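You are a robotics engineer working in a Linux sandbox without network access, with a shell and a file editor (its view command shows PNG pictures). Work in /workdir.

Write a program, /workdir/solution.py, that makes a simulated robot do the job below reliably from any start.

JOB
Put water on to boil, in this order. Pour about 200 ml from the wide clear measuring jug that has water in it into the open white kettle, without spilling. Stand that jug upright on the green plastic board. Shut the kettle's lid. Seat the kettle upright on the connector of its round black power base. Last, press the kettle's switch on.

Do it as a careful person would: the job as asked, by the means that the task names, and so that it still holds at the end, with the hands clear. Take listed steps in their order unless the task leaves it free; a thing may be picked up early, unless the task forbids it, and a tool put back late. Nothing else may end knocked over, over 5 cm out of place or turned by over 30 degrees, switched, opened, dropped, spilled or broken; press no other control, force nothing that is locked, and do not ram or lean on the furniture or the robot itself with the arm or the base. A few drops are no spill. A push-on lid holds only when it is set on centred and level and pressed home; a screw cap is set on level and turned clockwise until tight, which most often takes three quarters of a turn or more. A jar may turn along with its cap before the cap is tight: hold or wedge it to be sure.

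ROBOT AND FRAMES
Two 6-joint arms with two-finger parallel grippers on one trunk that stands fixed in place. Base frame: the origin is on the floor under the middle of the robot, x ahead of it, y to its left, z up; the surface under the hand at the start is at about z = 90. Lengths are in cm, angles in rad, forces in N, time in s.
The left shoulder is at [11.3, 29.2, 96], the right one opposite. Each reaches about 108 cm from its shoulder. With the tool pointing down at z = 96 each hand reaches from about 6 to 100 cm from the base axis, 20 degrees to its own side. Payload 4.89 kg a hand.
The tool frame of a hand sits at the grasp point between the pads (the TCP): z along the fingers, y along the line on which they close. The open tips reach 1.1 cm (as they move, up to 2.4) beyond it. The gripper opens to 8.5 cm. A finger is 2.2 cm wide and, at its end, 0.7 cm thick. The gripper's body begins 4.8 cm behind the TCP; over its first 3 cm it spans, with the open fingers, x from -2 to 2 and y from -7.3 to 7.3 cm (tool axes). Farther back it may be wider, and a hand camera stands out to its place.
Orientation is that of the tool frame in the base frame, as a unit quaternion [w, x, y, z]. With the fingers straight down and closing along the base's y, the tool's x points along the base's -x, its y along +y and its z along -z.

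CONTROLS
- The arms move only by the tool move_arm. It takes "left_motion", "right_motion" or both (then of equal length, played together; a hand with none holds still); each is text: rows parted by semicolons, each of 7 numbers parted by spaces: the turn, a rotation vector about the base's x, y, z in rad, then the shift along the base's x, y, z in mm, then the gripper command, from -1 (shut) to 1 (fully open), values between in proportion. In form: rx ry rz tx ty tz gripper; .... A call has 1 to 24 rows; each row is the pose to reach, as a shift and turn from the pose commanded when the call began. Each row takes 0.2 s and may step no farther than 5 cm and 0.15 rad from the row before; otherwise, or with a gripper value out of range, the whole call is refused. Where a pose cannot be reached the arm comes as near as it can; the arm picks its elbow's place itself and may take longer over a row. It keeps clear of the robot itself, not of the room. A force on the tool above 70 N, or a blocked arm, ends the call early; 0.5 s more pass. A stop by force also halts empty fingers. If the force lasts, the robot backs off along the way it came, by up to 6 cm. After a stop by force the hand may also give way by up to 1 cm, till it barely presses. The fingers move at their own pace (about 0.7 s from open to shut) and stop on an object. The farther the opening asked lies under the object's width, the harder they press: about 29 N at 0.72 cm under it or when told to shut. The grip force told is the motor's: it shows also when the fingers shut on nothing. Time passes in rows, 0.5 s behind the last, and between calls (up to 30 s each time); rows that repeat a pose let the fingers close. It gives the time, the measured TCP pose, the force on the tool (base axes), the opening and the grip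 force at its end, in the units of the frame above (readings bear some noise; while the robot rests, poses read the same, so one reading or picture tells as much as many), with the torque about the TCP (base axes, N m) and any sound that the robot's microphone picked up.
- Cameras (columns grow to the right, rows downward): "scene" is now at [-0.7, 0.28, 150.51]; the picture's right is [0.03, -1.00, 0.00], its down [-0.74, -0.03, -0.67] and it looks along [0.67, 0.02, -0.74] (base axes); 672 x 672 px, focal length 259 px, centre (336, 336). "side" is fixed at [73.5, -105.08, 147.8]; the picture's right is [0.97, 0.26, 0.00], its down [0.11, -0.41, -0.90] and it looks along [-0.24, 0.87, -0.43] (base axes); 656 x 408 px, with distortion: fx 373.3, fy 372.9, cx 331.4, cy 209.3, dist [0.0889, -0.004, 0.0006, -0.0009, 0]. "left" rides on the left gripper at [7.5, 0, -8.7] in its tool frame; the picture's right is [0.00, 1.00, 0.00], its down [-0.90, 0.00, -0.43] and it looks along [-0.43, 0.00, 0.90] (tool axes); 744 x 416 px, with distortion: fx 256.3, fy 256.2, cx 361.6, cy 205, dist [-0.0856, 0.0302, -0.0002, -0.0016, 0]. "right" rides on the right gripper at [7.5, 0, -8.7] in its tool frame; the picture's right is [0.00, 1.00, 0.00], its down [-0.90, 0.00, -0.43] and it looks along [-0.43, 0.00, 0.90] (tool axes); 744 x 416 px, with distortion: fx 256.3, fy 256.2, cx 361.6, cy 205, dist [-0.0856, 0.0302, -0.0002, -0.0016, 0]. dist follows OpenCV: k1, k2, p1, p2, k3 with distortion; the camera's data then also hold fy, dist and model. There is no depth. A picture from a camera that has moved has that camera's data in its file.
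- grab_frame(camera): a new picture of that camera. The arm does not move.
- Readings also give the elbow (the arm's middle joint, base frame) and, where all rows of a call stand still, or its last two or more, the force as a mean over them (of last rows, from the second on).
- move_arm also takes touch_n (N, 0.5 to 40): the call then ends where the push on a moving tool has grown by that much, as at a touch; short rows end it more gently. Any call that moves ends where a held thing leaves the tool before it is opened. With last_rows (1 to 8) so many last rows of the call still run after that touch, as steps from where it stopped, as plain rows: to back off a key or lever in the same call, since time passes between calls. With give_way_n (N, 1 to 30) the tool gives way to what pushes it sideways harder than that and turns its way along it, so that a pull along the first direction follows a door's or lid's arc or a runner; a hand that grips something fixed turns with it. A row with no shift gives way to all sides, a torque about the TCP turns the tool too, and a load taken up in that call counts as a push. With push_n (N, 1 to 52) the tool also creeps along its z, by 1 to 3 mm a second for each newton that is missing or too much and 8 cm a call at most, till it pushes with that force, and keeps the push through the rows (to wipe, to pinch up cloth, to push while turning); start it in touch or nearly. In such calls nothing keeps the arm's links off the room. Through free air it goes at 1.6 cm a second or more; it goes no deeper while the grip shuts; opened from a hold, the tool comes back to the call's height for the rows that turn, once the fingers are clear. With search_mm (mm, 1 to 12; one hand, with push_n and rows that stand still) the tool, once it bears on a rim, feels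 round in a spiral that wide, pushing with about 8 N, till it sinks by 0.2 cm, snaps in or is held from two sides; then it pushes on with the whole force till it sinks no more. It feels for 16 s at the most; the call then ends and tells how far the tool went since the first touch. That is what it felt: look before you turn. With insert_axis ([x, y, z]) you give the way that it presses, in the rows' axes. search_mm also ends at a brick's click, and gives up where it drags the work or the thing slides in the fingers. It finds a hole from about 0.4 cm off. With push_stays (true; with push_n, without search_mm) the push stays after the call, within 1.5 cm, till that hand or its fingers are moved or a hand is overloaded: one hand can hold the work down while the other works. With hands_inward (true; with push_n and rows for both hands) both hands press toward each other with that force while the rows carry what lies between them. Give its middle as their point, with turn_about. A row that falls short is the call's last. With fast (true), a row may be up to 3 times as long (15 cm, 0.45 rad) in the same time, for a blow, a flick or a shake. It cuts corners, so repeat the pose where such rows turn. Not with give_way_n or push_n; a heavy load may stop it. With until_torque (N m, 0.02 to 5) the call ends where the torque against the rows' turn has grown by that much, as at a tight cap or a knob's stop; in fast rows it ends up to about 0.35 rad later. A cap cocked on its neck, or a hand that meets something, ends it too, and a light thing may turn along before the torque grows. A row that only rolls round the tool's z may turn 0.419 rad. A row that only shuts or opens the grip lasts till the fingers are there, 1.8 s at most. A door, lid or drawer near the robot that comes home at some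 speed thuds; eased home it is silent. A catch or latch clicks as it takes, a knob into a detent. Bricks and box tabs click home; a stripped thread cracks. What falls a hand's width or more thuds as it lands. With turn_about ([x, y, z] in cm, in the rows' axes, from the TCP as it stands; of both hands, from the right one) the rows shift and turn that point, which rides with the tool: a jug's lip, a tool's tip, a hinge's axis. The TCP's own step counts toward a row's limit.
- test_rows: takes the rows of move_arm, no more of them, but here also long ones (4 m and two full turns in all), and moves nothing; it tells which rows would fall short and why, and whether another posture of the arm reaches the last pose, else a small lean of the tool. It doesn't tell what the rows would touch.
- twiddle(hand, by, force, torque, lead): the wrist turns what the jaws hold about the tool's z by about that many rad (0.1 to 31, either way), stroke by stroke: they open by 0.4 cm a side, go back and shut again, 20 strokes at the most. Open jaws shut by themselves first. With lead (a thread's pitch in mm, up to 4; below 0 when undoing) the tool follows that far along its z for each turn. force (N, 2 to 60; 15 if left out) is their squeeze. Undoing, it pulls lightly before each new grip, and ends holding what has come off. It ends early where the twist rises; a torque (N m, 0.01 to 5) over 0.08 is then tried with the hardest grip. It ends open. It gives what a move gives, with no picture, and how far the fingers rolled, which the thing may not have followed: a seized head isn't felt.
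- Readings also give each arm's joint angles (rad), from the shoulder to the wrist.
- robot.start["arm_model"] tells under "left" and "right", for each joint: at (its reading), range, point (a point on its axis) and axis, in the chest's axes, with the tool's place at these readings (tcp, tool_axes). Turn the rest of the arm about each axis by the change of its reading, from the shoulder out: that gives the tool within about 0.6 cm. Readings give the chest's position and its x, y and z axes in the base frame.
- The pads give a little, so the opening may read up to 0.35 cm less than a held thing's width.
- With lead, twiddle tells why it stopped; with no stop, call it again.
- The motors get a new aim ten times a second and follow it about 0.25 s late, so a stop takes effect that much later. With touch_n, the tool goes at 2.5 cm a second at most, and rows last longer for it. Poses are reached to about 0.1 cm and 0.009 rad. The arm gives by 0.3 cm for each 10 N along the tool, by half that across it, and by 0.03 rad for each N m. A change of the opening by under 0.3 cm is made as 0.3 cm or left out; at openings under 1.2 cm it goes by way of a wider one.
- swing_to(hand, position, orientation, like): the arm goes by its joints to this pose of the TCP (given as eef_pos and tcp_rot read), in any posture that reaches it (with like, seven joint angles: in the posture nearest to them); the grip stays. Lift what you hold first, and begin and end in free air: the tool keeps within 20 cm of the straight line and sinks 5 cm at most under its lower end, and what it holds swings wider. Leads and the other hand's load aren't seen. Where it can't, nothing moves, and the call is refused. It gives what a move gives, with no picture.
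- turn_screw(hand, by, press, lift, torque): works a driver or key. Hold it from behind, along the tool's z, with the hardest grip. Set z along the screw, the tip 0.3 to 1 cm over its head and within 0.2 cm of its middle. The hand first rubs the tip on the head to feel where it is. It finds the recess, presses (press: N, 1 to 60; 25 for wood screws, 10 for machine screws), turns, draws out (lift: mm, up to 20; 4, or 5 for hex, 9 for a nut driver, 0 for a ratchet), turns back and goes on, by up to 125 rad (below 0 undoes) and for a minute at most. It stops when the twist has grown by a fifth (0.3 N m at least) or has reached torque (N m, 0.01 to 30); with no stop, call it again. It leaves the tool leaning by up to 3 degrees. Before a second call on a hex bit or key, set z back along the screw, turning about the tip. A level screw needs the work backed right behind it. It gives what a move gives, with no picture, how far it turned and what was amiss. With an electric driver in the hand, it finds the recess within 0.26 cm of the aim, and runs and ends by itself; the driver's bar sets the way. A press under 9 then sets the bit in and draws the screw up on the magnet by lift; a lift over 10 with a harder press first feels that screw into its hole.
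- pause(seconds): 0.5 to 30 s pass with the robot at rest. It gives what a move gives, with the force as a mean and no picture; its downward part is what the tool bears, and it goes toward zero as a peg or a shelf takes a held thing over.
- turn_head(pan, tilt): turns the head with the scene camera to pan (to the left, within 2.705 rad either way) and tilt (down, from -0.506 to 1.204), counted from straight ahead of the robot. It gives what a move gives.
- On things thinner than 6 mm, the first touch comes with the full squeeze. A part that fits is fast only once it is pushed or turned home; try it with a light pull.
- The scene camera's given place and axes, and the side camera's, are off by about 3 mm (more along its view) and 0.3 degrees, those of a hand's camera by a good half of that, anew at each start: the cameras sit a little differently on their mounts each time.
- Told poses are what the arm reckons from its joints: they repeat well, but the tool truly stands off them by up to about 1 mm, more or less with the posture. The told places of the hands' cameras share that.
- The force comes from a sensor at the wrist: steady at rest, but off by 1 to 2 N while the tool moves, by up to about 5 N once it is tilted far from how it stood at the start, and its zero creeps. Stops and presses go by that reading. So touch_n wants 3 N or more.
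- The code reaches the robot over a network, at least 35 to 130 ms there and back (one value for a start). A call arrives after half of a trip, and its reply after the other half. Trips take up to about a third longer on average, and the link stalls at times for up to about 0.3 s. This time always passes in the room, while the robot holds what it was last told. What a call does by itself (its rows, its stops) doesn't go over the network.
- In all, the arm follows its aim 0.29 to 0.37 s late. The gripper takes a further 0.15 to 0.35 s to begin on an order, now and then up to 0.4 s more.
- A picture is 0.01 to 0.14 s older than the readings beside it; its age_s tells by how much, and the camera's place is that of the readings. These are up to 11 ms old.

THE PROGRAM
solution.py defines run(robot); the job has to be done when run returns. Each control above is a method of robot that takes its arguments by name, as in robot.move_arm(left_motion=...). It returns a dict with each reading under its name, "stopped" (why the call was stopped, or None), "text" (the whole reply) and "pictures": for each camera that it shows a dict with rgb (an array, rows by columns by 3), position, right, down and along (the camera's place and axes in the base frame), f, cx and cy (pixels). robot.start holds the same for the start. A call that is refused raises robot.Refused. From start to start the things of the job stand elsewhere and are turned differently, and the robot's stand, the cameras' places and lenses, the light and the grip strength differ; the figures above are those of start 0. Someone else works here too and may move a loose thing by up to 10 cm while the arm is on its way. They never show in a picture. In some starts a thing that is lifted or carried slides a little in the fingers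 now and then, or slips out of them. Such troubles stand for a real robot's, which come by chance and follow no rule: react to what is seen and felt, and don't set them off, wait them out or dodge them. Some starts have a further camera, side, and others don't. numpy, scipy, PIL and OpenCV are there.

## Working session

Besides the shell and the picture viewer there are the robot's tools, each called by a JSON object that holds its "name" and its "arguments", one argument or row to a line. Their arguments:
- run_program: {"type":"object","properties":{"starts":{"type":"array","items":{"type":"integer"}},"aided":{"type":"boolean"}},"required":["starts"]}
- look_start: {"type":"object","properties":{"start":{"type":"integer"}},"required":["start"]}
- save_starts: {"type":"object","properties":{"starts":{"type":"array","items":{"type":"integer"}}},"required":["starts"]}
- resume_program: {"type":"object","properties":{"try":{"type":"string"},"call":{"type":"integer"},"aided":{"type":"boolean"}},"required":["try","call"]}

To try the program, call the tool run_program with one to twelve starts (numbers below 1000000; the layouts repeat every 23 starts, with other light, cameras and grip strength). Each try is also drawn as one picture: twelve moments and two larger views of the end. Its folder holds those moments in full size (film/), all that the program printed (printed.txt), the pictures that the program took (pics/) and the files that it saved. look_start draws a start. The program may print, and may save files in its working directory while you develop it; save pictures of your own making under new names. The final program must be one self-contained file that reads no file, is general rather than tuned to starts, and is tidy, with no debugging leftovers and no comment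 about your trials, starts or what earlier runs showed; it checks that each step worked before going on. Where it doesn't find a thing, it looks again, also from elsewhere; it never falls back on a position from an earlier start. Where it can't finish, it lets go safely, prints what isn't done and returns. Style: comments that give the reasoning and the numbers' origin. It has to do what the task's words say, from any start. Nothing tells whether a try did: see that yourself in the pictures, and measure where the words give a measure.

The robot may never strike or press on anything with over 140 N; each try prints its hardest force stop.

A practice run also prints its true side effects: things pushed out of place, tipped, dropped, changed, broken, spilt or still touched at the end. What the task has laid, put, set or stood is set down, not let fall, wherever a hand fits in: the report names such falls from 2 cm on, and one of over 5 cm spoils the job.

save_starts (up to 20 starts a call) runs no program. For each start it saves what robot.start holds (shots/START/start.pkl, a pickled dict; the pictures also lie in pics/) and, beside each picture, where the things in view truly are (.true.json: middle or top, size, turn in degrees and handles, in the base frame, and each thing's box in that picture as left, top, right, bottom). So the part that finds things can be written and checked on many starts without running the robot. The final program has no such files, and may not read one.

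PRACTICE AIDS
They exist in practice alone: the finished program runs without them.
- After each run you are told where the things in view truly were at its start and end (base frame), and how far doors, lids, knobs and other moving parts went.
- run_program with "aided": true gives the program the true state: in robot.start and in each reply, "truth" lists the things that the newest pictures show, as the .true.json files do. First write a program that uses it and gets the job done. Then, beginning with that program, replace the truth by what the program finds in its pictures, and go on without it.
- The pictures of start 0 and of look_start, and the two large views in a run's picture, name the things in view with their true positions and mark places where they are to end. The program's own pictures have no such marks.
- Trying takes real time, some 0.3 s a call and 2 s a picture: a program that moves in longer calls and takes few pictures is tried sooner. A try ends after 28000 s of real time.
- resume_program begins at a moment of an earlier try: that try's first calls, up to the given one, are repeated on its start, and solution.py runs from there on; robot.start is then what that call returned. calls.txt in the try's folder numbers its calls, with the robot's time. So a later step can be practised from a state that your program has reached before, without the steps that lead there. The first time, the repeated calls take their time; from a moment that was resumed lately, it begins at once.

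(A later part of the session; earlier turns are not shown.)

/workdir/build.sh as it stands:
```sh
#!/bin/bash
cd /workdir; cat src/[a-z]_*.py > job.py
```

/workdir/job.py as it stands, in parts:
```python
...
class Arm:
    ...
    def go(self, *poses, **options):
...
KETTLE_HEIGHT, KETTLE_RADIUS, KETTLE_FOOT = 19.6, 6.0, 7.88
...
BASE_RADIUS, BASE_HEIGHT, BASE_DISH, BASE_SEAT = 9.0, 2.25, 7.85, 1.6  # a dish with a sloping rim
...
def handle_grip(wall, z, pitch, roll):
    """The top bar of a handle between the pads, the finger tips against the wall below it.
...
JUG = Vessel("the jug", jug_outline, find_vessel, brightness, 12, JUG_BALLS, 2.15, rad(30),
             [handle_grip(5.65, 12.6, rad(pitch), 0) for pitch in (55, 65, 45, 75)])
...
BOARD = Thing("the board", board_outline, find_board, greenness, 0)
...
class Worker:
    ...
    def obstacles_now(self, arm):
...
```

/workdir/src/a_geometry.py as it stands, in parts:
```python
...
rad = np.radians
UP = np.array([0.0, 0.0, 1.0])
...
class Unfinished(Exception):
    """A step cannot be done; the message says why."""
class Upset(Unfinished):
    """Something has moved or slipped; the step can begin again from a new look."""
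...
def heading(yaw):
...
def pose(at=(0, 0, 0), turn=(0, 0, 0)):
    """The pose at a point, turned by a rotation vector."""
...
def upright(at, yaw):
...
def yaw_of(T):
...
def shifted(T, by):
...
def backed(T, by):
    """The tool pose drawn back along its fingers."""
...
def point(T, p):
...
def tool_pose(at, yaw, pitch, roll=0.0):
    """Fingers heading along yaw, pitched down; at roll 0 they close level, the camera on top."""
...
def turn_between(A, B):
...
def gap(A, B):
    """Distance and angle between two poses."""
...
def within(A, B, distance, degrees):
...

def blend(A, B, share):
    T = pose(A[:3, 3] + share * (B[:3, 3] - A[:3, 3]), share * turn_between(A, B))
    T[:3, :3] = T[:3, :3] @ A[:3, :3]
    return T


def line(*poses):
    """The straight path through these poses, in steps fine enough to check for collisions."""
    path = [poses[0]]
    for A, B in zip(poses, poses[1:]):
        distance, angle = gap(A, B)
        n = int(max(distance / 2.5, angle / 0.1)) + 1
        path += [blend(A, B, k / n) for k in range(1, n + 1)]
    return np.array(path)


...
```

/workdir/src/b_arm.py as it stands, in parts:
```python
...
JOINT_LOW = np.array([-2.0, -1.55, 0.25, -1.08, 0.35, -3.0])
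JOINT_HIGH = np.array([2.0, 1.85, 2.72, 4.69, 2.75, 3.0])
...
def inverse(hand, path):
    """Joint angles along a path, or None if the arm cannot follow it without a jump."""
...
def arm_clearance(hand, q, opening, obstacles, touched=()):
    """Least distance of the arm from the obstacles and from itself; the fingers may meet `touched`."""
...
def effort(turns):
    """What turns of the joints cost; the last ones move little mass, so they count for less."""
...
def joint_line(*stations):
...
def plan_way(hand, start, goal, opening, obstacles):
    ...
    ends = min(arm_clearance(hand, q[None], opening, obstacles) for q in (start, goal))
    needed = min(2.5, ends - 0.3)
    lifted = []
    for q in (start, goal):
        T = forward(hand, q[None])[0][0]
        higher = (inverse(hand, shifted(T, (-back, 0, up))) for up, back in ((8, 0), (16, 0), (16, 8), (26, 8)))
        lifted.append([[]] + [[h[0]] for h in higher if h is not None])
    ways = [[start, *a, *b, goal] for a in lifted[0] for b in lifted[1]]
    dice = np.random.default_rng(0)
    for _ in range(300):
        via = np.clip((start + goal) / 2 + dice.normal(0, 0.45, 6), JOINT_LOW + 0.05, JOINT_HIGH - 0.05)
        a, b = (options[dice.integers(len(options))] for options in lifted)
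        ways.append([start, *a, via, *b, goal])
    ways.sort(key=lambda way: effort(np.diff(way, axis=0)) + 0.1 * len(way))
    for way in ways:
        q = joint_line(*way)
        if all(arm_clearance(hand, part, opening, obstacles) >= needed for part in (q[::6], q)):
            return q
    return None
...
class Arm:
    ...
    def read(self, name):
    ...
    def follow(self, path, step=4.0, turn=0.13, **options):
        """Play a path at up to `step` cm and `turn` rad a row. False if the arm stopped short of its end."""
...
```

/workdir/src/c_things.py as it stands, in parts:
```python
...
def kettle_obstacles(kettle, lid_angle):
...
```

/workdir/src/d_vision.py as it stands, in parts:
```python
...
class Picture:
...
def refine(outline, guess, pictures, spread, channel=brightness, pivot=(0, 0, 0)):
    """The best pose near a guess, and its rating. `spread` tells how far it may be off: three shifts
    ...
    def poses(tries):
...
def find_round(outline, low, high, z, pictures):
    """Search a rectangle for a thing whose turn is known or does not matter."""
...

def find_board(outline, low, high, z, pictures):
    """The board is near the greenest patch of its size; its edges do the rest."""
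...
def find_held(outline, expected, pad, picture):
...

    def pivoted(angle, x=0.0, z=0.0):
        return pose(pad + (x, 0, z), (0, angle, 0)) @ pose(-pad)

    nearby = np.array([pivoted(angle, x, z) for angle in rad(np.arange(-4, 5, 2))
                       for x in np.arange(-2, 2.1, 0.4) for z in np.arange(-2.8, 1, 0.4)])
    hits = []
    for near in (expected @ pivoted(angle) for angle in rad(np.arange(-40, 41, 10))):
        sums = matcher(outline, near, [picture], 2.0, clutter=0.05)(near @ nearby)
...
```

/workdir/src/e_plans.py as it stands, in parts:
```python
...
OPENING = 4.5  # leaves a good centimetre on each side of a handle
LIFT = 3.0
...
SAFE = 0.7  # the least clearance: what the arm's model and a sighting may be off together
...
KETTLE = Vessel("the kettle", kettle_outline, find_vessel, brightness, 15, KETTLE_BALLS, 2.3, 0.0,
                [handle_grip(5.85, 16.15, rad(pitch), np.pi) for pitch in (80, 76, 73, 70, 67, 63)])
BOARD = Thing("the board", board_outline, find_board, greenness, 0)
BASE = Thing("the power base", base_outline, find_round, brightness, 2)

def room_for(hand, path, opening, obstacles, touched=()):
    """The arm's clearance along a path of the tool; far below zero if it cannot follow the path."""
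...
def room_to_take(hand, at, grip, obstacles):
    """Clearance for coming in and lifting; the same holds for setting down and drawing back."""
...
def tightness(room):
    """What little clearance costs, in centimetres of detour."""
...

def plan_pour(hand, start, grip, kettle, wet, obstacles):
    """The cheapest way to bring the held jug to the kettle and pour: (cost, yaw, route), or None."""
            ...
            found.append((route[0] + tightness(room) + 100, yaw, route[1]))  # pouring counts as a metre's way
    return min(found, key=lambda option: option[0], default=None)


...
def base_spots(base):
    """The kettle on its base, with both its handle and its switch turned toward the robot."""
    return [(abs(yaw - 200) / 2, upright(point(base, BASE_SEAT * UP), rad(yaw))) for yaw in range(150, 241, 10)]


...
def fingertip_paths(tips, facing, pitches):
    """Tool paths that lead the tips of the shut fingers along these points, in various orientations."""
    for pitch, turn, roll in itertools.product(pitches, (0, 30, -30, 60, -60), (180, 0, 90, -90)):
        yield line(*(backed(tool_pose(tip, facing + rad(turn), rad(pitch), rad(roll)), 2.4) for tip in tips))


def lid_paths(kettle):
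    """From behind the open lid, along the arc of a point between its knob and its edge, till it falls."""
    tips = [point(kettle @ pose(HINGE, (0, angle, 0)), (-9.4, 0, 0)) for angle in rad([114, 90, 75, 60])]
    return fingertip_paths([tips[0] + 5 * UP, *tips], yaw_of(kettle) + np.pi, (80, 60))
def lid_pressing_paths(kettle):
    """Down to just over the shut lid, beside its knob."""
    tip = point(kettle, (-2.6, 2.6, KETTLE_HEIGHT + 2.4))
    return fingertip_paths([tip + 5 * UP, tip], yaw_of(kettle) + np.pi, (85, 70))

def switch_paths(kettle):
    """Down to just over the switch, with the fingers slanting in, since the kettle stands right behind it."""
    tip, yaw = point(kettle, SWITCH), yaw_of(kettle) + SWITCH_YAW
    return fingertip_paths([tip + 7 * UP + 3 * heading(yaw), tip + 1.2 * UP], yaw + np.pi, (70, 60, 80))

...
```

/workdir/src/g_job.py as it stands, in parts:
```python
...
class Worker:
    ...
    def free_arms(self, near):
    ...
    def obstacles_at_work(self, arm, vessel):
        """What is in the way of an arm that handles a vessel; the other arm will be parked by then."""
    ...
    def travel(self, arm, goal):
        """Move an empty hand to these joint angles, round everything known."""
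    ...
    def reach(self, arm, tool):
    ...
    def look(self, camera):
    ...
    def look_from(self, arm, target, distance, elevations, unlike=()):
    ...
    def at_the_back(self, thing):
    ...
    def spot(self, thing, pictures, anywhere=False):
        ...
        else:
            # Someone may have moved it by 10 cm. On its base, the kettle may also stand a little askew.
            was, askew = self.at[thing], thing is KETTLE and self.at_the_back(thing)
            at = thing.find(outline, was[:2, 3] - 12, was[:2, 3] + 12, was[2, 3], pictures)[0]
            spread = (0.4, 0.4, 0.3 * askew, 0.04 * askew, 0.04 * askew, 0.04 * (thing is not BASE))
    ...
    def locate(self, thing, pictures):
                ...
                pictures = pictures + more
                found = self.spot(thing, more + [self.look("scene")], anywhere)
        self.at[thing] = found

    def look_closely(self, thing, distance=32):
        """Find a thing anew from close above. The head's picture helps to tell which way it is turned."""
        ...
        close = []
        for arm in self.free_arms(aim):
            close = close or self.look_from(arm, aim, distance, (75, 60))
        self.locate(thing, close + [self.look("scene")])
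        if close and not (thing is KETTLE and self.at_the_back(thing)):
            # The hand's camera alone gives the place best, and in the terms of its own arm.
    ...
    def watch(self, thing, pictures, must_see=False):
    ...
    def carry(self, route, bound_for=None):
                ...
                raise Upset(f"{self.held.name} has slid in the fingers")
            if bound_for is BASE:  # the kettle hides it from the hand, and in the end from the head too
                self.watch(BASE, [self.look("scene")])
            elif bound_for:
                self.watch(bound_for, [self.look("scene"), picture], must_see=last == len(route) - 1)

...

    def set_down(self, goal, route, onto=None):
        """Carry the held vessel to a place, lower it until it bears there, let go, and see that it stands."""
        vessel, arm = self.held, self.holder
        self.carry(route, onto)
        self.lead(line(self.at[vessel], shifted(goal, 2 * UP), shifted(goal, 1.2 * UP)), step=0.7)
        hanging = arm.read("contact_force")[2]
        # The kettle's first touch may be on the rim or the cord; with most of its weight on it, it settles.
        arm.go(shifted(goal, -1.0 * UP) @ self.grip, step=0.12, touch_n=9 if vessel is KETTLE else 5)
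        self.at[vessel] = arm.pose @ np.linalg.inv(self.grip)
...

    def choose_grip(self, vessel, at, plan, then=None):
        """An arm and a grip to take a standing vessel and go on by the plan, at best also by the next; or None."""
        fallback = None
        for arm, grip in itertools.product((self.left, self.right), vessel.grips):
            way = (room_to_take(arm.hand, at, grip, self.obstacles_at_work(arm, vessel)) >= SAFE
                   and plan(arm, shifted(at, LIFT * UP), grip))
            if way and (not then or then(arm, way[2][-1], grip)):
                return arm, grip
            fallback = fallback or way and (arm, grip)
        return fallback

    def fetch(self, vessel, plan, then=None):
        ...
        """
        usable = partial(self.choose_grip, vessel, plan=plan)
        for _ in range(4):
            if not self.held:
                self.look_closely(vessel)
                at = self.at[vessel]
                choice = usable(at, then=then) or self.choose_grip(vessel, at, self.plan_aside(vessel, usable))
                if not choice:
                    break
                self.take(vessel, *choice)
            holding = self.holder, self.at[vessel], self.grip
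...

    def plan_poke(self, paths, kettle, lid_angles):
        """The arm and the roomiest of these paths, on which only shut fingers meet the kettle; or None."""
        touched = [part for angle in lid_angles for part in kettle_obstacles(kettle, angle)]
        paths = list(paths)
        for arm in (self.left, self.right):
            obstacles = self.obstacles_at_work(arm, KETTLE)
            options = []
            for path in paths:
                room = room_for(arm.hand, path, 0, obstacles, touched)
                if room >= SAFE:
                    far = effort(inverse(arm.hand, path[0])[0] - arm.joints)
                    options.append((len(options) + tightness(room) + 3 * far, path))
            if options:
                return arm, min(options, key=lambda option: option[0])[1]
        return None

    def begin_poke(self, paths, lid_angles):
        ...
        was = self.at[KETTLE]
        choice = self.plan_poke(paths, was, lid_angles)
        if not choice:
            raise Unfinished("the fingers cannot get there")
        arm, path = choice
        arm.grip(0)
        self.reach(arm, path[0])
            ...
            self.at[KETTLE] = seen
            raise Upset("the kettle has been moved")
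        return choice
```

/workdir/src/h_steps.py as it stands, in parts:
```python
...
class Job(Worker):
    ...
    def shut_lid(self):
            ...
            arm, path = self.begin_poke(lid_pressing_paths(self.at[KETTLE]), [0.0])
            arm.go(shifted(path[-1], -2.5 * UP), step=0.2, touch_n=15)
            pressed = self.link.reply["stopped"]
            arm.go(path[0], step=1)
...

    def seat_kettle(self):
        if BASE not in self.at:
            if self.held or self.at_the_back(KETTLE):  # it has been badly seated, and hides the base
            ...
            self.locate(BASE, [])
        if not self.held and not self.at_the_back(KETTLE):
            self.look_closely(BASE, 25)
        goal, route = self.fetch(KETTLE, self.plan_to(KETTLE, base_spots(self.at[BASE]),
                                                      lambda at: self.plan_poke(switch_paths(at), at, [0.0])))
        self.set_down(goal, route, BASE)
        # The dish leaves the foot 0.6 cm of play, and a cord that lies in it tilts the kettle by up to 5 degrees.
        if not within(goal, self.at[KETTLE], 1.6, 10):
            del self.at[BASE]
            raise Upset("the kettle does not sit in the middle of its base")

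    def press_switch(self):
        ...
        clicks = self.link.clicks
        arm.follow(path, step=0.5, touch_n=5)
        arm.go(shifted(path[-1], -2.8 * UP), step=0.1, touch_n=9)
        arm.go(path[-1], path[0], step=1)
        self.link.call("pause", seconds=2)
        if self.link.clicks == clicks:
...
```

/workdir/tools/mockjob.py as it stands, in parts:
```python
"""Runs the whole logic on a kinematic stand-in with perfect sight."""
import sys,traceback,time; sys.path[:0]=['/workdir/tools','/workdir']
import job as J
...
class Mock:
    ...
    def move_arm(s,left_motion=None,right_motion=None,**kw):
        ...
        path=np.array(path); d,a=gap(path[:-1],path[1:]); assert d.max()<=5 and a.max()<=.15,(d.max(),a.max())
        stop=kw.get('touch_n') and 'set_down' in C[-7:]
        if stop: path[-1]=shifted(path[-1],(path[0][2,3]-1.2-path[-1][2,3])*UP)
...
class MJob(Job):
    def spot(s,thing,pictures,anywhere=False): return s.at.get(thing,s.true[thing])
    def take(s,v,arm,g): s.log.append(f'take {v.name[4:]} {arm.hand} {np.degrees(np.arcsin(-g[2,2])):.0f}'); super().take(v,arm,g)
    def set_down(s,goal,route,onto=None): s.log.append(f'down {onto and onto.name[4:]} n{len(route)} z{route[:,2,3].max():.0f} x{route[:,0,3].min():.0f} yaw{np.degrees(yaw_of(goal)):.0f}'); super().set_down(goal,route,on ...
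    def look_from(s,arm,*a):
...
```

```bash
cd /workdir; export OMP_NUM_THREADS=1; cat > /tmp/e1.py <<'EOF'
import sys; sys.path.insert(0,'/workdir/tools')
from sub import sub
sub('a_geometry.py','''def blend(A, B, share):
    T = pose(A[:3, 3] + share * (B[:3, 3] - A[:3, 3]), share * turn_between(A, B))
    T[:3, :3] = T[:3, :3] @ A[:3, :3]
    return T
''','''def blend(A, B, share):
    """The pose this far from A to B; an array of shares gives a path."""
    share = np.asarray(share)[..., None]
    T = A + share[..., None] * (B - A)
    T[..., :3, :3] = Rotation.from_rotvec(share * turn_between(A, B)).as_matrix() @ A[:3, :3]
    return T


def pivoted(pivot, angle, shift=(0, 0, 0)):
    """A turn about the y axis through a point, then a shift."""
    return pose(pivot + shift, (0, angle, 0)) @ pose(-pivot)
''','''    path = [poses[0]]
    for A, B in zip(poses, poses[1:]):
        distance, angle = gap(A, B)
        n = int(max(distance / 2.5, angle / 0.1)) + 1
        path += [blend(A, B, k / n) for k in range(1, n + 1)]
    return np.array(path)
''','''    path = [poses[:1]]
    for A, B in itertools.pairwise(poses):
        distance, angle = gap(A, B)
        path.append(blend(A, B, np.linspace(0, 1, int(max(distance / 2.5, angle / 0.1)) + 2)[1:]))
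    return np.concatenate(path)
''')
sub('d_vision.py','''
    def pivoted(angle, x=0.0, z=0.0):
        return pose(pad + (x, 0, z), (0, angle, 0)) @ pose(-pad)

    nearby = np.array([pivoted(angle, x, z) for''','''    nearby = np.array([pivoted(pad, angle, (x, 0, z)) for''','expected @ pivoted(angle) for','expected @ pivoted(pad, angle) for',
'''def find_board(''','''def find_base(outline, low, high, z, pictures):
    """The power base may lie on its own cord, and so a little askew."""
    return refine(outline, find_round(outline, low, high, z, pictures)[0], pictures, (0.4, 0.4, 0.25, 0.04, 0.04, 0))


def find_board(''')
sub('e_plans.py','base_outline, find_round,','base_outline, find_base,',
'''def plan_pour(''','''def cheapest(options):
    return min(options, key=lambda option: option[0], default=None)


def plan_pour(''','''    return min(found, key=lambda option: option[0], default=None)
''','''    return cheapest(found)
''',
'''    return [(abs(yaw - 200) / 2, upright(point(base, BASE_SEAT * UP), rad(yaw))) for yaw in range(150, 241, 10)]
''','''    return [upright(point(base, BASE_SEAT * UP), rad(yaw)) for yaw in (200, 190, 210, 180, 220, 170, 230)]
''',
'''    """Tool paths that lead the tips of the shut fingers along these points, in various orientations."""
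    for pitch, turn, roll in itertools.product(pitches, (0, 30, -30, 60, -60), (180, 0, 90, -90)):
        yield line(*(backed(tool_pose(tip, facing + rad(turn), rad(pitch), rad(roll)), 2.4) for tip in tips))
''','''    """Tool paths that lead the lowest corner of the shut fingers along these points; the plainest first."""
    paths = []
    for turn, pitch, roll in itertools.product((0, 20, -30, 40, 60, -60, 80), pitches, (180, 0, 90, -90, 135, -135)):
        tool = tool_pose((0, 0, 0), facing + rad(turn), rad(pitch), rad(roll))
        # Together the tips measure 2.2 by 1.4 cm, and end 2.4 cm beyond the TCP.
        corner = point(tool, (*np.clip(-4 * tool[2, :2], -1, 1) * (1.0, 0.6), 2.4))
        paths.append(line(*(shifted(tool, tip - corner) for tip in tips)))
    return paths
''','(-9.4, 0, 0))','(-9.1, 0, 0))',
'''    """Down to just over the shut lid, beside its knob."""
    tip = point(kettle, (-2.6, 2.6, KETTLE_HEIGHT + 2.4))
    return fingertip_paths([tip + 5 * UP, tip], yaw_of''','''    """Down on the shut lid, beside its knob."""
    tip = point(kettle, (-2.6, 2.6, KETTLE_HEIGHT))
    return fingertip_paths([tip + 6 * UP, tip], yaw_of''',
'''    """Down to just over the switch, with the fingers slanting in, since the kettle stands right behind it."""''',
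'''    """Down on the switch and through its travel. The fingers slant in, since the kettle is right behind it."""''',
'''[tip + 7 * UP + 3 * heading(yaw), tip + 1.2 * UP], yaw + np.pi, (70, 60, 80))''','''[tip + 4 * UP + heading(yaw), tip + 1.5 * UP, tip - 2.2 * UP], yaw + np.pi, (70, 60, 80, 50))''')
sub('g_job.py','''            # Someone may have moved it by 10 cm. On its base, the kettle may also stand a little askew.
            was, askew = self.at[thing], thing is KETTLE and self.at_the_back(thing)
''','''            # Someone may have moved it by 10 cm. The base, and the kettle on it, may also stand askew.
            was, askew = self.at[thing], self.at_the_back(thing)
''','''                found = self.spot(thing, more + [self.look("scene")], anywhere)
''','''                # The head's camera is too far from the base to tell it from the stone.
                found = self.spot(thing, more if thing is BASE else more + [self.look("scene")], anywhere)
''','''    def look_closely(self, thing, distance=32):''','''    def look_closely(self, thing):''',
'''        for arm in self.free_arms(aim):
            close = close or self.look_from(arm, aim, distance, (75, 60))
''','''        for (distance, elevations), arm in itertools.product(((32, (75, 60)), (40, (60, 45))), self.free_arms(aim)):
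            close = close or self.look_from(arm, aim, distance, elevations)
''','''        if close and not (thing is KETTLE and self.at_the_back(thing)):''','''        if close and not self.at_the_back(thing):''',
'''            if bound_for is BASE:  # the kettle hides it from the hand, and in the end from the head too
                self.watch(BASE, [self.look("scene")])
            elif bound_for:
''','''            if bound_for:
''','''    def set_down(self, goal, route, onto=None):
        """Carry the held vessel to a place, lower it until it bears there, let go, and see that it stands."""
        vessel, arm = self.held, self.holder
        self.carry(route, onto)
''','''    def set_down(self, goal, route, onto=None):
        self.carry(route, onto)
        self.lower(goal)

    def lower(self, goal):
        """Lower the held vessel until it bears, let go, and see that it stands."""
        vessel, arm = self.held, self.holder
''',
'''    def choose_grip(self, vessel, at, plan, then=None):
        """An arm and a grip to take a standing vessel and go on by the plan, at best also by the next; or None."""
        fallback = None
        for arm, grip in itertools.product((self.left, self.right), vessel.grips):
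            way = (room_to_take(arm.hand, at, grip, self.obstacles_at_work(arm, vessel)) >= SAFE
                   and plan(arm, shifted(at, LIFT * UP), grip))
            if way and (not then or then(arm, way[2][-1], grip)):
                return arm, grip
            fallback = fallback or way and (arm, grip)
        return fallback
''','''    def choose_grip(self, vessel, at, plan, choices, then=None):
        """The first of the choices (arm, grip) that can take a standing vessel and go on by the plan; or None.

        One is preferred that still works if the grip turns out a little steeper, and also for the next plan.
        """
        fallback, lifted = None, shifted(at, LIFT * UP)
        for choice in choices:
            arm, grip = choice
            way = (room_to_take(arm.hand, at, grip, self.obstacles_at_work(arm, vessel)) >= SAFE
                   and plan(arm, lifted, grip))
            if (way and plan(arm, lifted, pivoted(grip[:3, 3], -rad(2), (0, 0, 0.3)) @ grip)
                    and (not then or then(arm, way[2][-1], grip))):
                return choice
            fallback = fallback or way and choice
        return fallback
''','''        usable = partial(self.choose_grip, vessel, plan=plan)
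        for _ in range(4):
            if not self.held:
                self.look_closely(vessel)
                at = self.at[vessel]
                choice = usable(at, then=then) or self.choose_grip(vessel, at, self.plan_aside(vessel, usable))
                if not choice:
                    break
''','''        untried = list(itertools.product((self.left, self.right), vessel.grips))
        # Just to turn a vessel round, a grip with the camera on its other side will do too.
        any_grip = untried + [(arm, grip @ pose(turn=(0, 0, np.pi))) for arm, grip in untried]
        usable = partial(self.choose_grip, vessel, plan=plan, choices=untried)
        for _ in range(4):
            if not self.held:
                self.look_closely(vessel)
                at = self.at[vessel]
                choice = usable(at, then=then)
                untried[:] = [other for other in untried if other is not choice]
                choice = choice or self.choose_grip(vessel, at, self.plan_aside(vessel, usable), any_grip)
                if not choice:
                    break
''','''    def plan_poke(self, paths, kettle, lid_angles):
        """The arm and the roomiest of these paths, on which only shut fingers meet the kettle; or None."""
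        touched = [part for angle in lid_angles for part in kettle_obstacles(kettle, angle)]
        paths = list(paths)
        for arm in (self.left, self.right):
            obstacles = self.obstacles_at_work(arm, KETTLE)
            options = []
            for path in paths:
                room = room_for(arm.hand, path, 0, obstacles, touched)
                if room >= SAFE:
                    far = effort(inverse(arm.hand, path[0])[0] - arm.joints)
                    options.append((len(options) + tightness(room) + 3 * far, path))
            if options:
                return arm, min(options, key=lambda option: option[0])[1]
        return None
''','''    def plan_poke(self, paths, kettle, lid_angles, needed):
        """The best of these paths, on which only shut fingers meet the kettle: (cost, arm, path), or None."""
        touched = [part for angle in lid_angles for part in kettle_obstacles(kettle, angle)]
        options = []
        for arm in (self.left, self.right):
            obstacles = self.obstacles_at_work(arm, KETTLE)
            for rank, path in enumerate(paths):
                room = room_for(arm.hand, path, 0, obstacles, touched)
                if room >= needed:
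                    far = effort(inverse(arm.hand, path[0])[0] - arm.joints)
                    options.append((tightness(room) + 0.15 * rank + 3 * far, arm, path))
        return cheapest(options)
''','''        choice = self.plan_poke(paths, was, lid_angles)
        if not choice:
            raise Unfinished("the fingers cannot get there")
        arm, path = choice
''','''        way = self.plan_poke(paths, was, lid_angles, 0)
        if not way:
            raise Unfinished("the fingers cannot get there")
        _, arm, path = way
''','''            raise Upset("the kettle has been moved")
        return choice
''','''            raise Upset("the kettle has been moved")
        return arm, path
''')
sub('h_steps.py','''            arm.go(shifted(path[-1], -2.5 * UP), step=0.2, touch_n=15)
''','''            arm.follow(path, step=0.2, touch_n=15)
''','''    def seat_kettle(self):
''','''    def look_at_base(self):
        """Look from where the hand will seat the kettle: so the errors of its camera and its arm cancel."""
        spots = base_spots(self.at[BASE])
        for arm, grip, spot in itertools.product((self.left, self.right), KETTLE.grips, spots):
            if room_to_take(arm.hand, spot, grip, self.obstacles_at_work(arm, None)) > 2:
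                arm.grip(OPENING)
                self.reach(arm, shifted(spot @ grip, LIFT * UP))
                self.locate(BASE, [self.look(arm.hand)])
                return

    def seat_kettle(self):
''','''        if not self.held and not self.at_the_back(KETTLE):
            self.look_closely(BASE, 25)
        goal, route = self.fetch(KETTLE, self.plan_to(KETTLE, base_spots(self.at[BASE]),
                                                      lambda at: self.plan_poke(switch_paths(at), at, [0.0])))
        self.set_down(goal, route, BASE)
        # The dish leaves the foot 0.6 cm of play, and a cord that lies in it tilts the kettle by up to 5 degrees.
        if not within(goal, self.at[KETTLE], 1.6, 10):
            del self.at[BASE]
            raise Upset("the kettle does not sit in the middle of its base")
''','''            self.look_at_base()
        # The kettle has to be turned so that a finger can get at its switch afterwards.
        pokes = [(self.plan_poke(switch_paths(at), at, [0.0], 1.0), at) for at in base_spots(self.at[BASE])]
        goal, route = self.fetch(KETTLE, self.plan_to(KETTLE, [(poke[0], at) for poke, at in pokes if poke]))
        self.carry(route)
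        base = self.at.pop(BASE)  # if this fails, the base is in doubt and is looked for anew
        self.lower(goal)
        # The dish leaves the foot 0.6 cm of play, and a cord that lies in it tilts the kettle by up to 5 degrees.
        if not within(goal, self.at[KETTLE], 1.6, 10):
            raise Upset("the kettle does not sit in the middle of its base")
        self.at[BASE] = base
''','''        arm.follow(path, step=0.5, touch_n=5)
        arm.go(shifted(path[-1], -2.8 * UP), step=0.1, touch_n=9)
        arm.go(path[-1], path[0], step=1)
''','''        arm.follow(path, step=0.15, touch_n=9)
        arm.go(shifted(arm.pose, 3 * UP), path[0], step=1)
''')
EOF
python /tmp/e1.py; ./build.sh; python - <<'EOF'
s=open('/workdir/tools/mockjob.py').read()
s=s.replace("'set_down' in C[-7:]","'lower' in C[-7:]")
s=s.replace("def set_down(s,goal,route,onto=None): s.log.append(f'down {onto and onto.name[4:]} n{len(route)} z{route[:,2,3].max():.0f} x{route[:,0,3].min():.0f} yaw{np.degrees(yaw_of(goal)):.0f}'); super().set_down(goal,route,onto)","""def carry(s,route,onto=None): s.log.append(f'to {route[-1,0,3]:.0f},{route[-1,1,3]:.0f} y{np.degrees(yaw_of(route[-1]))%360:.0f} n{len(route)} z{route[:,2,3].max():.0f} x{route[:,0,3].min():.0f}'); super().carry(route,onto)
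    def plan_poke(s,*a):
        r=super().plan_poke(*a)
        if r and a[-1]==0: s.log.append(f'poke {r[1].hand} {r[0]:.0f}')
        return r""")
s=s.replace("{np.degrees(np.arcsin(-g[2,2])):.0f}'","{np.degrees(np.arcsin(-g[2,2])):.0f}{\"^v\"[int(g[2,0]<0)]}'")
open('/workdir/tools/mockjob.py','w').write(s)
EOF
(timeout 550 python tools/mockjob.py 14 18 0 1 2 3 4 6 9 10 > /tmp/m1.txt &  timeout 550 python tools/mockjob.py 28 20 11 13 15 16 17 19 21 22 > /tmp/m2.txt; wait); cat /tmp/m1.txt /tmp/m2.txt
```

```text
14 [45.  1.] -87 [49. 23.] -5 ('take jug left 55^; to 33,9 y219 n14 z107 x33; to 50,-30 y150 n27 z107 x33; poke left 3; take kettle left 80^; to 51,23 y330 n8 z93 x49; take kettle left 63v; to 103,18 y190 n29 z102 x51; poke left 21', 129, 52, 306.2) 15
18 [46. -8.] -166 [42. 22.] 0 ('take jug left 45^; to 27,8 y224 n15 z107 x27; to 49,-33 y150 n28 z107 x27; poke left 3; take kettle left 80^; to 46,22 y30 n9 z93 x42; take kettle left 70v; to 96,4 y180 n32 z104 x46; poke left 6', 133, 53, 311.1) 23
0 [39.  4.] -85 [48. 34.] 110 ('take jug left 55^; to 48,13 y268 n11 z107 x39; to 44,-33 y150 n30 z107 x44; poke left 3; take kettle left 70v; to 99,18 y200 n32 z104 x48; poke left 11', 110, 45, 263.4) 15
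1 [42.  2.] -33 [48. 22.] 94 ('take jug left 55^; to 49,0 y274 n14 z107 x42; to 44,-30 y150 n31 z107 x44; poke left 2; take kettle left 73v; to 97,12 y180 n30 z104 x48; poke left 11; Going on from a new look: the left arm has no free way.; poke left 11; Going on from a new look: the left arm has no free way.; poke left 11; Not done, since the left arm has no free way: pressing the switch.', 106, 44, 240.2) 18
2 [41.  9.] -150 [45. 41.] -97 ('take jug left 65^; to 58,57 y50 n39 z107 x41; to 44,-28 y45 n47 z107 x44; poke left 1; take kettle left 70v; to 94,4 y190 n38 z104 x45; poke left 4', 129, 56, 311.6) 34
3 [49. 16.] -66 [46. 51.] 67 ('take jug left 55^; to 50,30 y280 n12 z107 x49; to 50,-29 y165 n33 z107 x50; poke left 3; take kettle left 70v; to 99,11 y180 n39 z104 x46; poke left 3', 112, 46, 269.1) 14
4 [ 51. -12.] 174 [50. 20.] 100 ('take jug left 45^; to 45,-1 y258 n19 z107 x45; to 54,-33 y150 n28 z107 x45; poke left 3; take kettle left 67v; to 98,4 y180 n31 z104 x50; poke left 3; Going on from a new look: the left arm has no free way.; poke left 3; Going on from a new look: the left arm has no free way.; poke left 3; Not done, since the left arm has no free way: pressing the switch.', 110, 46, 253.8) 28
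6 [42. 13.] -18 [49. 41.] 179 ('take jug left 55^; to 67,29 y326 n17 z107 x42; to 44,-30 y45 n35 z107 x44; poke left 3; take kettle left 76v; to 93,11 y180 n34 z104 x49; poke left 4', 111, 45, 264.3) 18
9 [48.  1.] 164 [44. 34.] -84 ('take jug left 45^; to 38,54 y107 n57 z107 x38; to 48,-37 y105 n54 z107 x38; poke left 1; take kettle left 70v; to 98,8 y180 n35 z104 x44; poke left 9', 135, 61, 325.9) 35
10 [46. -3.] -17 [46. 25.] -134 ('take jug left 75^; to 47,-3 y0 n7 z93 x46; take jug left 65^; to 66,33 y24 n23 z107 x47; to 47,40 y360 n22 z107 x47; take jug left 55^; to 49,-28 y60 n50 z107 x47; poke left 1; take kettle left 73v; to 98,14 y190 n31 z104 x46; poke left 11', 162, 67, 378.8) 37
28 [ 43. -15.] 171 [44. 25.] -36 ('take jug left 45^; to 30,41 y133 n61 z107 x26; to 46,-38 y105 n59 z107 x30; poke left 2; take kettle left 63v; to 99,16 y200 n32 z104 x44; poke left 21', 137, 61, 330.7) 26
20 [42. 15.] 121 [47. 39.] 111 ('take jug left 55^; to 47,18 y269 n41 z107 x42; to 49,-31 y120 n46 z107 x47; poke left 2; take kettle left 73v; to 98,26 y200 n31 z104 x47; poke left 32', 129, 55, 310.1) 14
11 [40. -6.] -38 [43. 14.] 166 ('take jug right 55^; to 57,-2 y313 n13 z107 x40; to 42,-41 y315 n27 z107 x42; poke left 3; take kettle left 70v; to 92,4 y190 n30 z104 x43; poke left 6', 112, 45, 269.4) 18
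13 [49. -5.] 1 [43. 20.] -99 ('take jug left 65^; to 59,33 y37 n26 z107 x49; to 46,40 y30 n20 z107 x46; take jug left 55^; to 49,-28 y165 n53 z107 x46; poke left 1; take kettle left 70v; to 98,18 y200 n32 z104 x43; poke left 11', 144, 60, 341.7) 24
15 [43. -8.] -79 [45. 35.] -84 ('take jug left 75^; to 46,-8 y240 n21 z95 x43; take jug left 45^; to 35,54 y118 n46 z107 x27; to 49,-37 y105 n55 z107 x35; poke left 1; take kettle left 76v; to 92,6 y180 n35 z104 x45; poke left 7', 155, 68, 368.2) 45
16 [ 46. -14.] 95 [47. 24.] -166 ('take jug right 55^; to 46,-14 y60 n20 z96 x46; take jug left 65^; to 65,13 y330 n20 z107 x46; to 46,6 y330 n24 z107 x46; take jug right 55^; to 46,-43 y330 n33 z97 x46; poke left 3; take kettle left 70v; to 95,1 y180 n33 z104 x47; poke left 7', 165, 65, 399.5) 32
17 [39. -7.] 173 [46. 24.] -122 ('take jug left 55^; to 41,44 y102 n55 z107 x39; to 44,-32 y105 n48 z107 x41; poke left 1; take kettle left 73v; to 90,7 y190 n30 z104 x46; poke left 4', 133, 59, 317.7) 28
19 [41.  0.] 2 [43. 46.] 73 ('take jug left 55^; to 49,26 y286 n18 z107 x41; to 49,-28 y45 n31 z107 x49; poke left 2; take kettle left 73v; to 95,6 y180 n39 z104 x43; poke left 4', 116, 48, 278.7) 17
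21 [40. -3.] 43 [42. 43.] -18 ('take jug left 55^; to 26,57 y140 n31 z107 x25; to 44,-34 y90 n49 z107 x25; poke left 2; take kettle left 76v; to 96,21 y190 n34 z104 x42; poke left 13', 124, 53, 298.4) 23
22 [46. -1.] 133 [48. 39.] 128 ('take jug left 55^; to 54,18 y286 n41 z107 x46; to 49,-28 y45 n30 z107 x49; poke left 2; take kettle left 73v; to 97,11 y180 n35 z104 x48; poke left 10', 120, 51, 289.0) 19
```

```bash
cd /workdir; export OMP_NUM_THREADS=1; cat > /tmp/e1.py <<'EOF'
import sys; sys.path.insert(0,'/workdir/tools')
from sub import sub
sub('b_arm.py','''    needed = min(2.5, ends - 0.3)
''','','''        higher = (inverse(hand, shifted(T, (-back, 0, up))) for up, back in ((8, 0), (16, 0), (16, 8), (26, 8)))
        lifted.append([[]] + [[h[0]] for h in higher if h is not None])
''','''        higher = [shifted(T, (-back, 0, up)) for up, back in ((8, 0), (16, 0), (16, 8), (26, 8))] + [backed(T, 14)]
        lifted.append([[]] + [[h[0]] for h in map(partial(inverse, hand), higher) if h is not None])
''','''    for way in ways:
        q = joint_line(*way)
        if all(arm_clearance(hand, part, opening, obstacles) >= needed for part in (q[::6], q)):
''','''    for needed, way in itertools.product((2.5, 1.2), ways):
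        q = joint_line(*way)
        if all(arm_clearance(hand, part, opening, obstacles) >= min(needed, ends - 0.3) for part in (q[::6], q)):
''')
EOF
python /tmp/e1.py; ./build.sh; (timeout 550 python tools/mockjob.py 1 4 > /tmp/m1.txt; timeout 500 python tools/mockjob.py r 0 12 >> /tmp/m1.txt &  timeout 550 python tools/mockjob.py r 12 26 > /tmp/m2.txt; wait); cat /tmp/m1.txt /tmp/m2.txt
```

```text
Still running in the background as job /tmp/bash_jobs.1000/27af357b4df1 (pid 4730).
```

```bash
cat /tmp/m1.txt /tmp/m2.txt
```

```text
1 [42.  2.] -33 [48. 22.] 94 ('take jug left 55^; to 49,0 y274 n14 z107 x42; to 44,-30 y150 n31 z107 x44; poke left 2; take kettle left 73v; to 97,12 y180 n30 z104 x48; poke left 11', 112, 45, 268.8) 20
4 [ 51. -12.] 174 [50. 20.] 100 ('take jug left 45^; to 45,-1 y258 n19 z107 x45; to 54,-33 y150 n28 z107 x45; poke left 3; take kettle left 67v; to 98,4 y180 n31 z104 x50; poke left 3', 114, 47, 273.8) 22
0 [ 48. -13.] 149 [47. 47.] 38 ('take jug left 45^; to 40,26 y251 n22 z107 x40; to 54,-31 y165 n34 z107 x40; poke left 3; take kettle left 80v; to 51,47 y60 n7 z93 x47; take kettle left 63v; to 102,13 y190 n37 z104 x51; poke left 7', 137, 55, 328.5) 22
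1 [52. -9.] -28 [53. 26.] 118 ('take jug right 55^; to 46,-2 y0 n8 z93 x46; take jug left 55^; to 52,5 y265 n21 z107 x46; to 44,-32 y150 n30 z107 x44; poke left 2; take kettle left 76v; to 95,13 y190 n28 z104 x53; poke left 5', 136, 54, 324.3) 37
2 [48. 12.] 82 [48. 38.] -112 ('take jug left 75^; to 51,12 y60 n7 z93 x48; take jug left 45^; to 66,50 y35 n23 z107 x51; to 53,-33 y90 n46 z107 x53; poke left 1; take kettle left 70v; to 97,9 y180 n35 z104 x48; poke left 3', 139, 58, 329.6) 31
3 [50. -4.] -139 [49. 38.] -39 ('take jug left 45^; to 33,52 y141 n53 z107 x31; to 51,-33 y120 n47 z107 x31; poke left 2; take kettle left 63v; to 101,6 y180 n37 z104 x49; poke left 8', 133, 58, 321.6) 26
4 [44. 17.] 16 [44. 54.] 145 ('take jug left 55^; to 52,34 y292 n19 z107 x44; to 48,-29 y165 n35 z107 x48; poke left 4; take kettle left 76v; to 95,16 y190 n38 z104 x44; poke left 4', 117, 48, 284.6) 17
5 [53. 12.] 171 [45. 36.] 143 ('take jug left 55^; to 52,17 y290 n25 z107 x52; to 46,-31 y150 n34 z107 x46; poke left 3; take kettle left 73v; to 98,16 y190 n34 z104 x45; poke left 4', 115, 47, 285.7) 20
6 [44. -2.] 48 [46. 53.] 63 ('take jug left 55^; to 49,32 y276 n28 z107 x44; to 44,-33 y150 n36 z107 x44; poke left 3; take kettle left 76v; to 94,16 y190 n38 z104 x46; poke left 15', 123, 52, 297.8) 17
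7 [ 56. -14.] -12 [57. 46.] -71 ('take jug right 55^; to 51,-7 y90 n31 z96 x51; noview left look_closely; take jug left 55^; to 40,59 y142 n33 z107 x39; to 51,-29 y120 n48 z107 x39; poke left 1; take kettle left 67v; to 99,8 y180 n37 z104 x57; poke left 3', 153, 64, 363.6) 34
8 [53. -4.] -39 [51. 49.] -22 ('take jug right 55^; to 46,3 y330 n7 z93 x46; take jug left 65^; to 36,64 y136 n33 z107 x34; to 46,64 y180 n17 z107 x36; take jug left 45^; to 47,-35 y105 n60 z107 x34; poke left 2; take kettle left 73v; to 95,6 y180 n39 z104 x51; poke left 4', 171, 71, 411.9) 58
9 [43. 10.] 150 [51. 48.] 130 ('take jug left 55^; to 46,10 y120 n9 z93 x43; take jug left 55^; to 54,27 y277 n40 z107 x46; to 46,-33 y105 n42 z107 x46; poke left 2; take kettle left 70v; to 98,9 y180 n38 z104 x51; poke left 6', 147, 62, 341.4) 30
10 [47. 18.] -131 [49. 40.] 68 ('take jug left 55^; to 45,19 y259 n9 z107 x45; to 54,-26 y180 n28 z107 x45; poke left 2; take kettle left 67v; to 103,16 y180 n35 z104 x49; poke left 10', 112, 45, 269.0) 17
11 [ 47. -17.] 44 [39. 47.] -47 ('take jug left 45^; to 39,68 y89 n46 z107 x39; to 40,-41 y105 n62 z107 x39; poke left 2; take kettle left 73v; to 91,10 y190 n38 z104 x39; poke left 8', 136, 60, 332.3) 33
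12 [52. -8.] -97 [44. 28.] 61 ('take jug left 75^; to 46,-8 y240 n8 z93 x46; take jug left 45^; to 42,7 y263 n12 z107 x42; to 48,-37 y135 n32 z107 x42; poke left 2; Not done, since the arms have no way for the kettle: seating the kettle, pressing the switch.', 101, 43, 234.8) 167
13 [57. 11.] 175 [47. 55.] -77 ('take jug left 55^; to 58,74 y59 n47 z107 x57; to 51,-26 y60 n55 z107 x51; poke left 2; take kettle left 63v; to 103,10 y180 n42 z104 x47; poke left 6', 136, 60, 335.7) 24
14 [39. 13.] 17 [47. 45.] 94 ('take jug left 55^; to 49,24 y274 n22 z107 x39; to 42,-31 y150 n32 z107 x42; poke left 3; take kettle left 73v; to 92,17 y190 n34 z104 x47; poke left 4; Going on from a new look: the left arm has no free way.; poke left 4; Going on from a new look: the left arm has no free way.; poke left 4; Not done, since the left arm has no free way: pressing the switch.', 110, 46, 255.6) 33
15 [55. -3.] -127 [48. 37.] 79 ('take jug left 55^; to 47,16 y270 n14 z107 x47; to 53,-28 y165 n28 z107 x47; poke left 2; take kettle left 70v; to 99,12 y180 n35 z104 x48; poke left 7', 111, 45, 267.7) 14
16 [ 45. -11.] -172 [46. 39.] 135 ('take jug left 55^; to 51,18 y282 n21 z107 x45; to 47,-32 y120 n44 z107 x47; poke left 2; take kettle left 67v; to 98,5 y180 n37 z104 x46; poke left 6', 121, 50, 296.8) 20
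17 [44.  5.] -174 [49. 48.] -89 ('take jug left 55^; to 37,66 y124 n57 z107 x31; to 49,-30 y120 n59 z107 x37; poke left 1; take kettle left 73v; to 96,10 y180 n38 z104 x49; poke left 4', 137, 62, 331.8) 28
18 [54. -5.] 23 [48. 53.] 52 ('take jug left 65^; to 50,32 y276 n23 z107 x50; to 51,32 y270 n14 z107 x50; take jug left 45^; to 49,-35 y150 n40 z97 x49; poke left 3; take kettle left 67v; to 101,12 y180 n40 z104 x48; poke left 11', 141, 58, 337.4) 25
19 [52. -5.] 79 [43. 26.] 101 ('take jug left 75^; to 46,-5 y60 n7 z93 x46; take jug left 65^; to 51,7 y292 n27 z107 x46; to 49,-27 y45 n29 z107 x49; poke left 2; take kettle left 73v; to 96,9 y180 n33 z104 x43; poke left 7', 135, 56, 310.2) 24
20 [ 50. -10.] -154 [53. 30.] -144 ('take jug left 55^; to 74,27 y352 n30 z107 x50; to 52,-29 y90 n34 z107 x52; poke left 2; take kettle left 63v; to 104,16 y180 n31 z104 x53; poke left 50', 117, 49, 286.9) 23
21 [47. 14.] 173 [43. 44.] -28 ('take jug left 55^; to 36,64 y108 n56 z107 x36; to 47,-31 y105 n60 z107 x36; poke left 1; Not done, since the arms have no way for the kettle: seating the kettle, pressing the switch.', 106, 52, 256.0) 159
```

```bash
cd /workdir; export OMP_NUM_THREADS=1; cat > /tmp/t2.py <<'EOF'
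import sys; sys.path[:0]=['/workdir/tools','/workdir']
from mockjob import *
for s in (12,21,14):
    l=rnd(np.random.default_rng(s)); m=Mock(0); j=m.job=MJob(m); j.log=[]; j.corner=l[4]
    j.at={JUG:upright(l[3][:3,3],0),KETTLE:l[1],BASE:pose(l[2]),BOARD:l[3]}; j.lid_angle=0
    print(s,l[1][:3,3],np.degrees(yaw_of(l[1])),l[2],l[4],l[2]-l[4])
    ob=j.obstacles_at_work(j.left,KETTLE)
    P=[(at,j.plan_poke(switch_paths(at),at,[0.0],0)) for at in base_spots(j.at[BASE])]
    print(' poke',[(round(np.degrees(yaw_of(at)))%360,p and round(p[0])) for at,p in P])
    for p in (70,67,63,58,54):
        g=handle_grip(5.85,16.15,rad(p),np.pi); print('   ',p,[round(float(room_to_take('left',at,g,ob)),1) for at,_ in P])
    if s==14:
        at,p=P[1]; j.at[KETTLE]=at; g=handle_grip(5.85,16.15,rad(73),np.pi)
        q0=inverse('left',backed(at@g,9))[0]; q1=inverse('left',p[2][0])[0]; ob=j.obstacles_now(j.left)
        print(q0,q1,[arm_clearance('left',q[None],0,ob) for q in (q0,q1)], p[2][0])
EOF
timeout 500 python /tmp/t2.py
```

```text
12 [44.15 28.   90.  ] 61.360467398202495 [92.81 19.24 90.  ] [110.   84.2  90. ] [-17.19 -64.96   0.  ]
 poke [(200, None), (190, 122), (210, None), (180, 68), (220, None), (170, 138), (230, None)]
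    70 [6.6, 5.2, 4.8, 2.8, 2.7, 0.8, -99.0]
    67 [7.5, 6.4, 6.3, 4.2, 4.1, 2.5, -99.0]
    63 [7.4, 7.5, 7.1, 5.8, 6.1, 4.5, -99.0]
    58 [7.2, 7.5, 6.9, 7.6, 6.6, 6.6, 6.4]
    54 [7.0, 7.5, 6.7, 7.6, 6.4, 7.5, 6.0]
21 [43.07 44.23 90.  ] -27.574137950487813 [92.79 25.29 90.  ] [110.   89.2  90. ] [-17.21 -63.91   0.  ]
 poke [(200, None), (190, 63), (210, None), (180, 135), (220, None), (170, None), (230, None)]
    70 [6.8, 4.3, 6.0, 2.1, 3.8, 0.6, -99.0]
    67 [7.5, 5.6, 7.4, 3.6, 5.1, 2.3, 3.2]
    63 [7.5, 7.0, 7.2, 5.4, 7.0, 4.4, 5.2]
    58 [7.4, 7.6, 7.0, 7.4, 6.7, 6.6, 6.5]
    54 [7.2, 7.5, 6.8, 7.7, 6.5, 6.9, 6.1]
14 [47.32 44.65 90.  ] 94.43283211122957 [92.01 16.94 90.  ] [105.   89.2  90. ] [-12.99 -72.26   0.  ]
 poke [(200, 7), (190, 5), (210, 7), (180, 11), (220, 10), (170, 26), (230, 14)]
    70 [3.1, 4.0, 3.1, 4.9, 4.2, 4.4, -99.0]
    67 [4.8, 5.8, 4.7, 6.7, 5.6, 4.5, -99.0]
    63 [7.1, 7.5, 6.9, 7.6, 5.2, 5.3, -99.0]
    58 [7.1, 7.5, 6.7, 7.6, 4.2, 7.0, -99.0]
    54 [7.0, 7.4, 6.4, 7.6, 3.6, 7.7, 1.8]
[0.21 0.63 0.78 1.68 1.68 0.36] [-0.06  0.61  1.2   2.03  1.29 -0.9 ] [np.float64(2.2924964993771413), np.float64(2.6708546690786537)] [[ -0.6    0.77   0.22  84.18]
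 [  0.72   0.64  -0.26  26.27]
 [ -0.34  -0.    -0.94 100.8 ]
 [  0.     0.     0.     1.  ]]
```

```bash
cd /workdir; export OMP_NUM_THREADS=1; cat > /tmp/e1.py <<'EOF'
import sys; sys.path.insert(0,'/workdir/tools')
from sub import sub
sub('b_arm.py','''        higher = [shifted(T, (-back, 0, up)) for up, back in ((8, 0), (16, 0), (16, 8), (26, 8))] + [backed(T, 14)]
        lifted.append([[]] + [[h[0]] for h in map(partial(inverse, hand), higher) if h is not None])
''','''        away = [shifted(T, (-back, 0, up)) for up, back in ((8, 0), (16, 0), (16, 8), (26, 8), (6, 12), (10, 22))]
        away.append(backed(T, 14))
        lifted.append([[]] + [[h[0]] for h in map(partial(inverse, hand), away) if h is not None])
''','''    for _ in range(300):
        via = np.clip((start + goal) / 2 + dice.normal(0, 0.45, 6), JOINT_LOW + 0.05, JOINT_HIGH - 0.05)
''','''    for spread in np.linspace(0.1, 0.7, 400):
        via = np.clip((start + goal) / 2 + dice.normal(0, spread, 6), JOINT_LOW + 0.05, JOINT_HIGH - 0.05)
''')
sub('h_steps.py','''        pokes = [(self.plan_poke(switch_paths(at), at, [0.0], 1.0), at) for at in base_spots(self.at[BASE])]
        goal, route = self.fetch(KETTLE, self.plan_to(KETTLE, [(poke[0], at) for poke, at in pokes if poke]))
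''','''        spots = [(poke[0], at) for at in base_spots(self.at[BASE])
                 if (poke := self.plan_poke(switch_paths(at), at, [0.0]))]
        spots = [spot for spot in spots if spot[0] < cheapest(spots)[0] + 60]
        goal, route = self.fetch(KETTLE, self.plan_to(KETTLE, spots))
''')
sub('g_job.py','def plan_poke(self, paths, kettle, lid_angles, needed):','def plan_poke(self, paths, kettle, lid_angles):','if room >= needed:','if room >= 0:','(paths, was, lid_angles, 0)','(paths, was, lid_angles)')
sub('e_plans.py','(80, 76, 73, 70, 67, 63)','(80, 76, 73, 70, 67, 63, 59)')
EOF
python /tmp/e1.py; ./build.sh; sed -i "s/if r and a\[-1\]==0:/if r and 'begin_poke' in callers():/" tools/mockjob.py; (timeout 250 python tools/mockjob.py r 12 15 > /tmp/m1.txt &  timeout 250 python tools/mockjob.py r 21 25 > /tmp/m2.txt; wait); cat /tmp/m1.txt /tmp/m2.txt
```

```text
12 [52. -8.] -97 [44. 28.] 61 ('take jug left 75^; to 46,-8 y240 n8 z93 x46; take jug left 45^; to 42,7 y263 n12 z107 x42; to 48,-37 y135 n32 z107 x42; poke left 2; take kettle left 80v; to 93,19 y190 n32 z104 x44; poke left 121', 131, 52, 309.6) 22
13 [57. 11.] 175 [47. 55.] -77 ('take jug left 55^; to 58,74 y59 n47 z107 x57; to 51,-26 y60 n55 z107 x51; poke left 2; take kettle left 63v; to 103,10 y180 n42 z104 x47; poke left 6', 136, 60, 337.3) 23
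14 [39. 13.] 17 [47. 45.] 94 ('take jug left 55^; to 49,24 y274 n22 z107 x39; to 42,-31 y150 n32 z107 x42; poke left 3; take kettle left 73v; to 92,17 y190 n34 z104 x47; poke left 4', 114, 47, 273.8) 18
21 [47. 14.] 173 [43. 44.] -28 ('take jug left 55^; to 36,64 y108 n56 z107 x36; to 47,-31 y105 n60 z107 x36; poke left 1; take kettle left 80v; to 93,25 y190 n32 z104 x43; poke left 62', 137, 61, 334.9) 18
22 [ 47. -11.] 176 [55. 32.] 127 ('take jug left 45^; to 56,11 y274 n22 z107 x47; to 52,-33 y150 n31 z107 x52; poke left 2; take kettle left 59v; to 103,5 y170 n34 z104 x55; poke left 10', 117, 47, 290.5) 17
23 [ 43. -10.] 127 [38. 40.] -107 ('take jug left 55^; to 55,54 y40 n32 z107 x43; to 42,-34 y75 n47 z107 x42; poke left 1; take kettle left 76v; to 89,16 y180 n34 z104 x38; poke left 20', 122, 53, 294.6) 18
24 [45.  4.] 25 [48. 37.] 135 ('take jug left 55^; to 52,16 y282 n23 z107 x45; to 48,-28 y165 n30 z107 x48; poke left 3; take kettle left 80v; to 93,17 y180 n31 z104 x48; poke left 43', 115, 47, 276.5) 16
```

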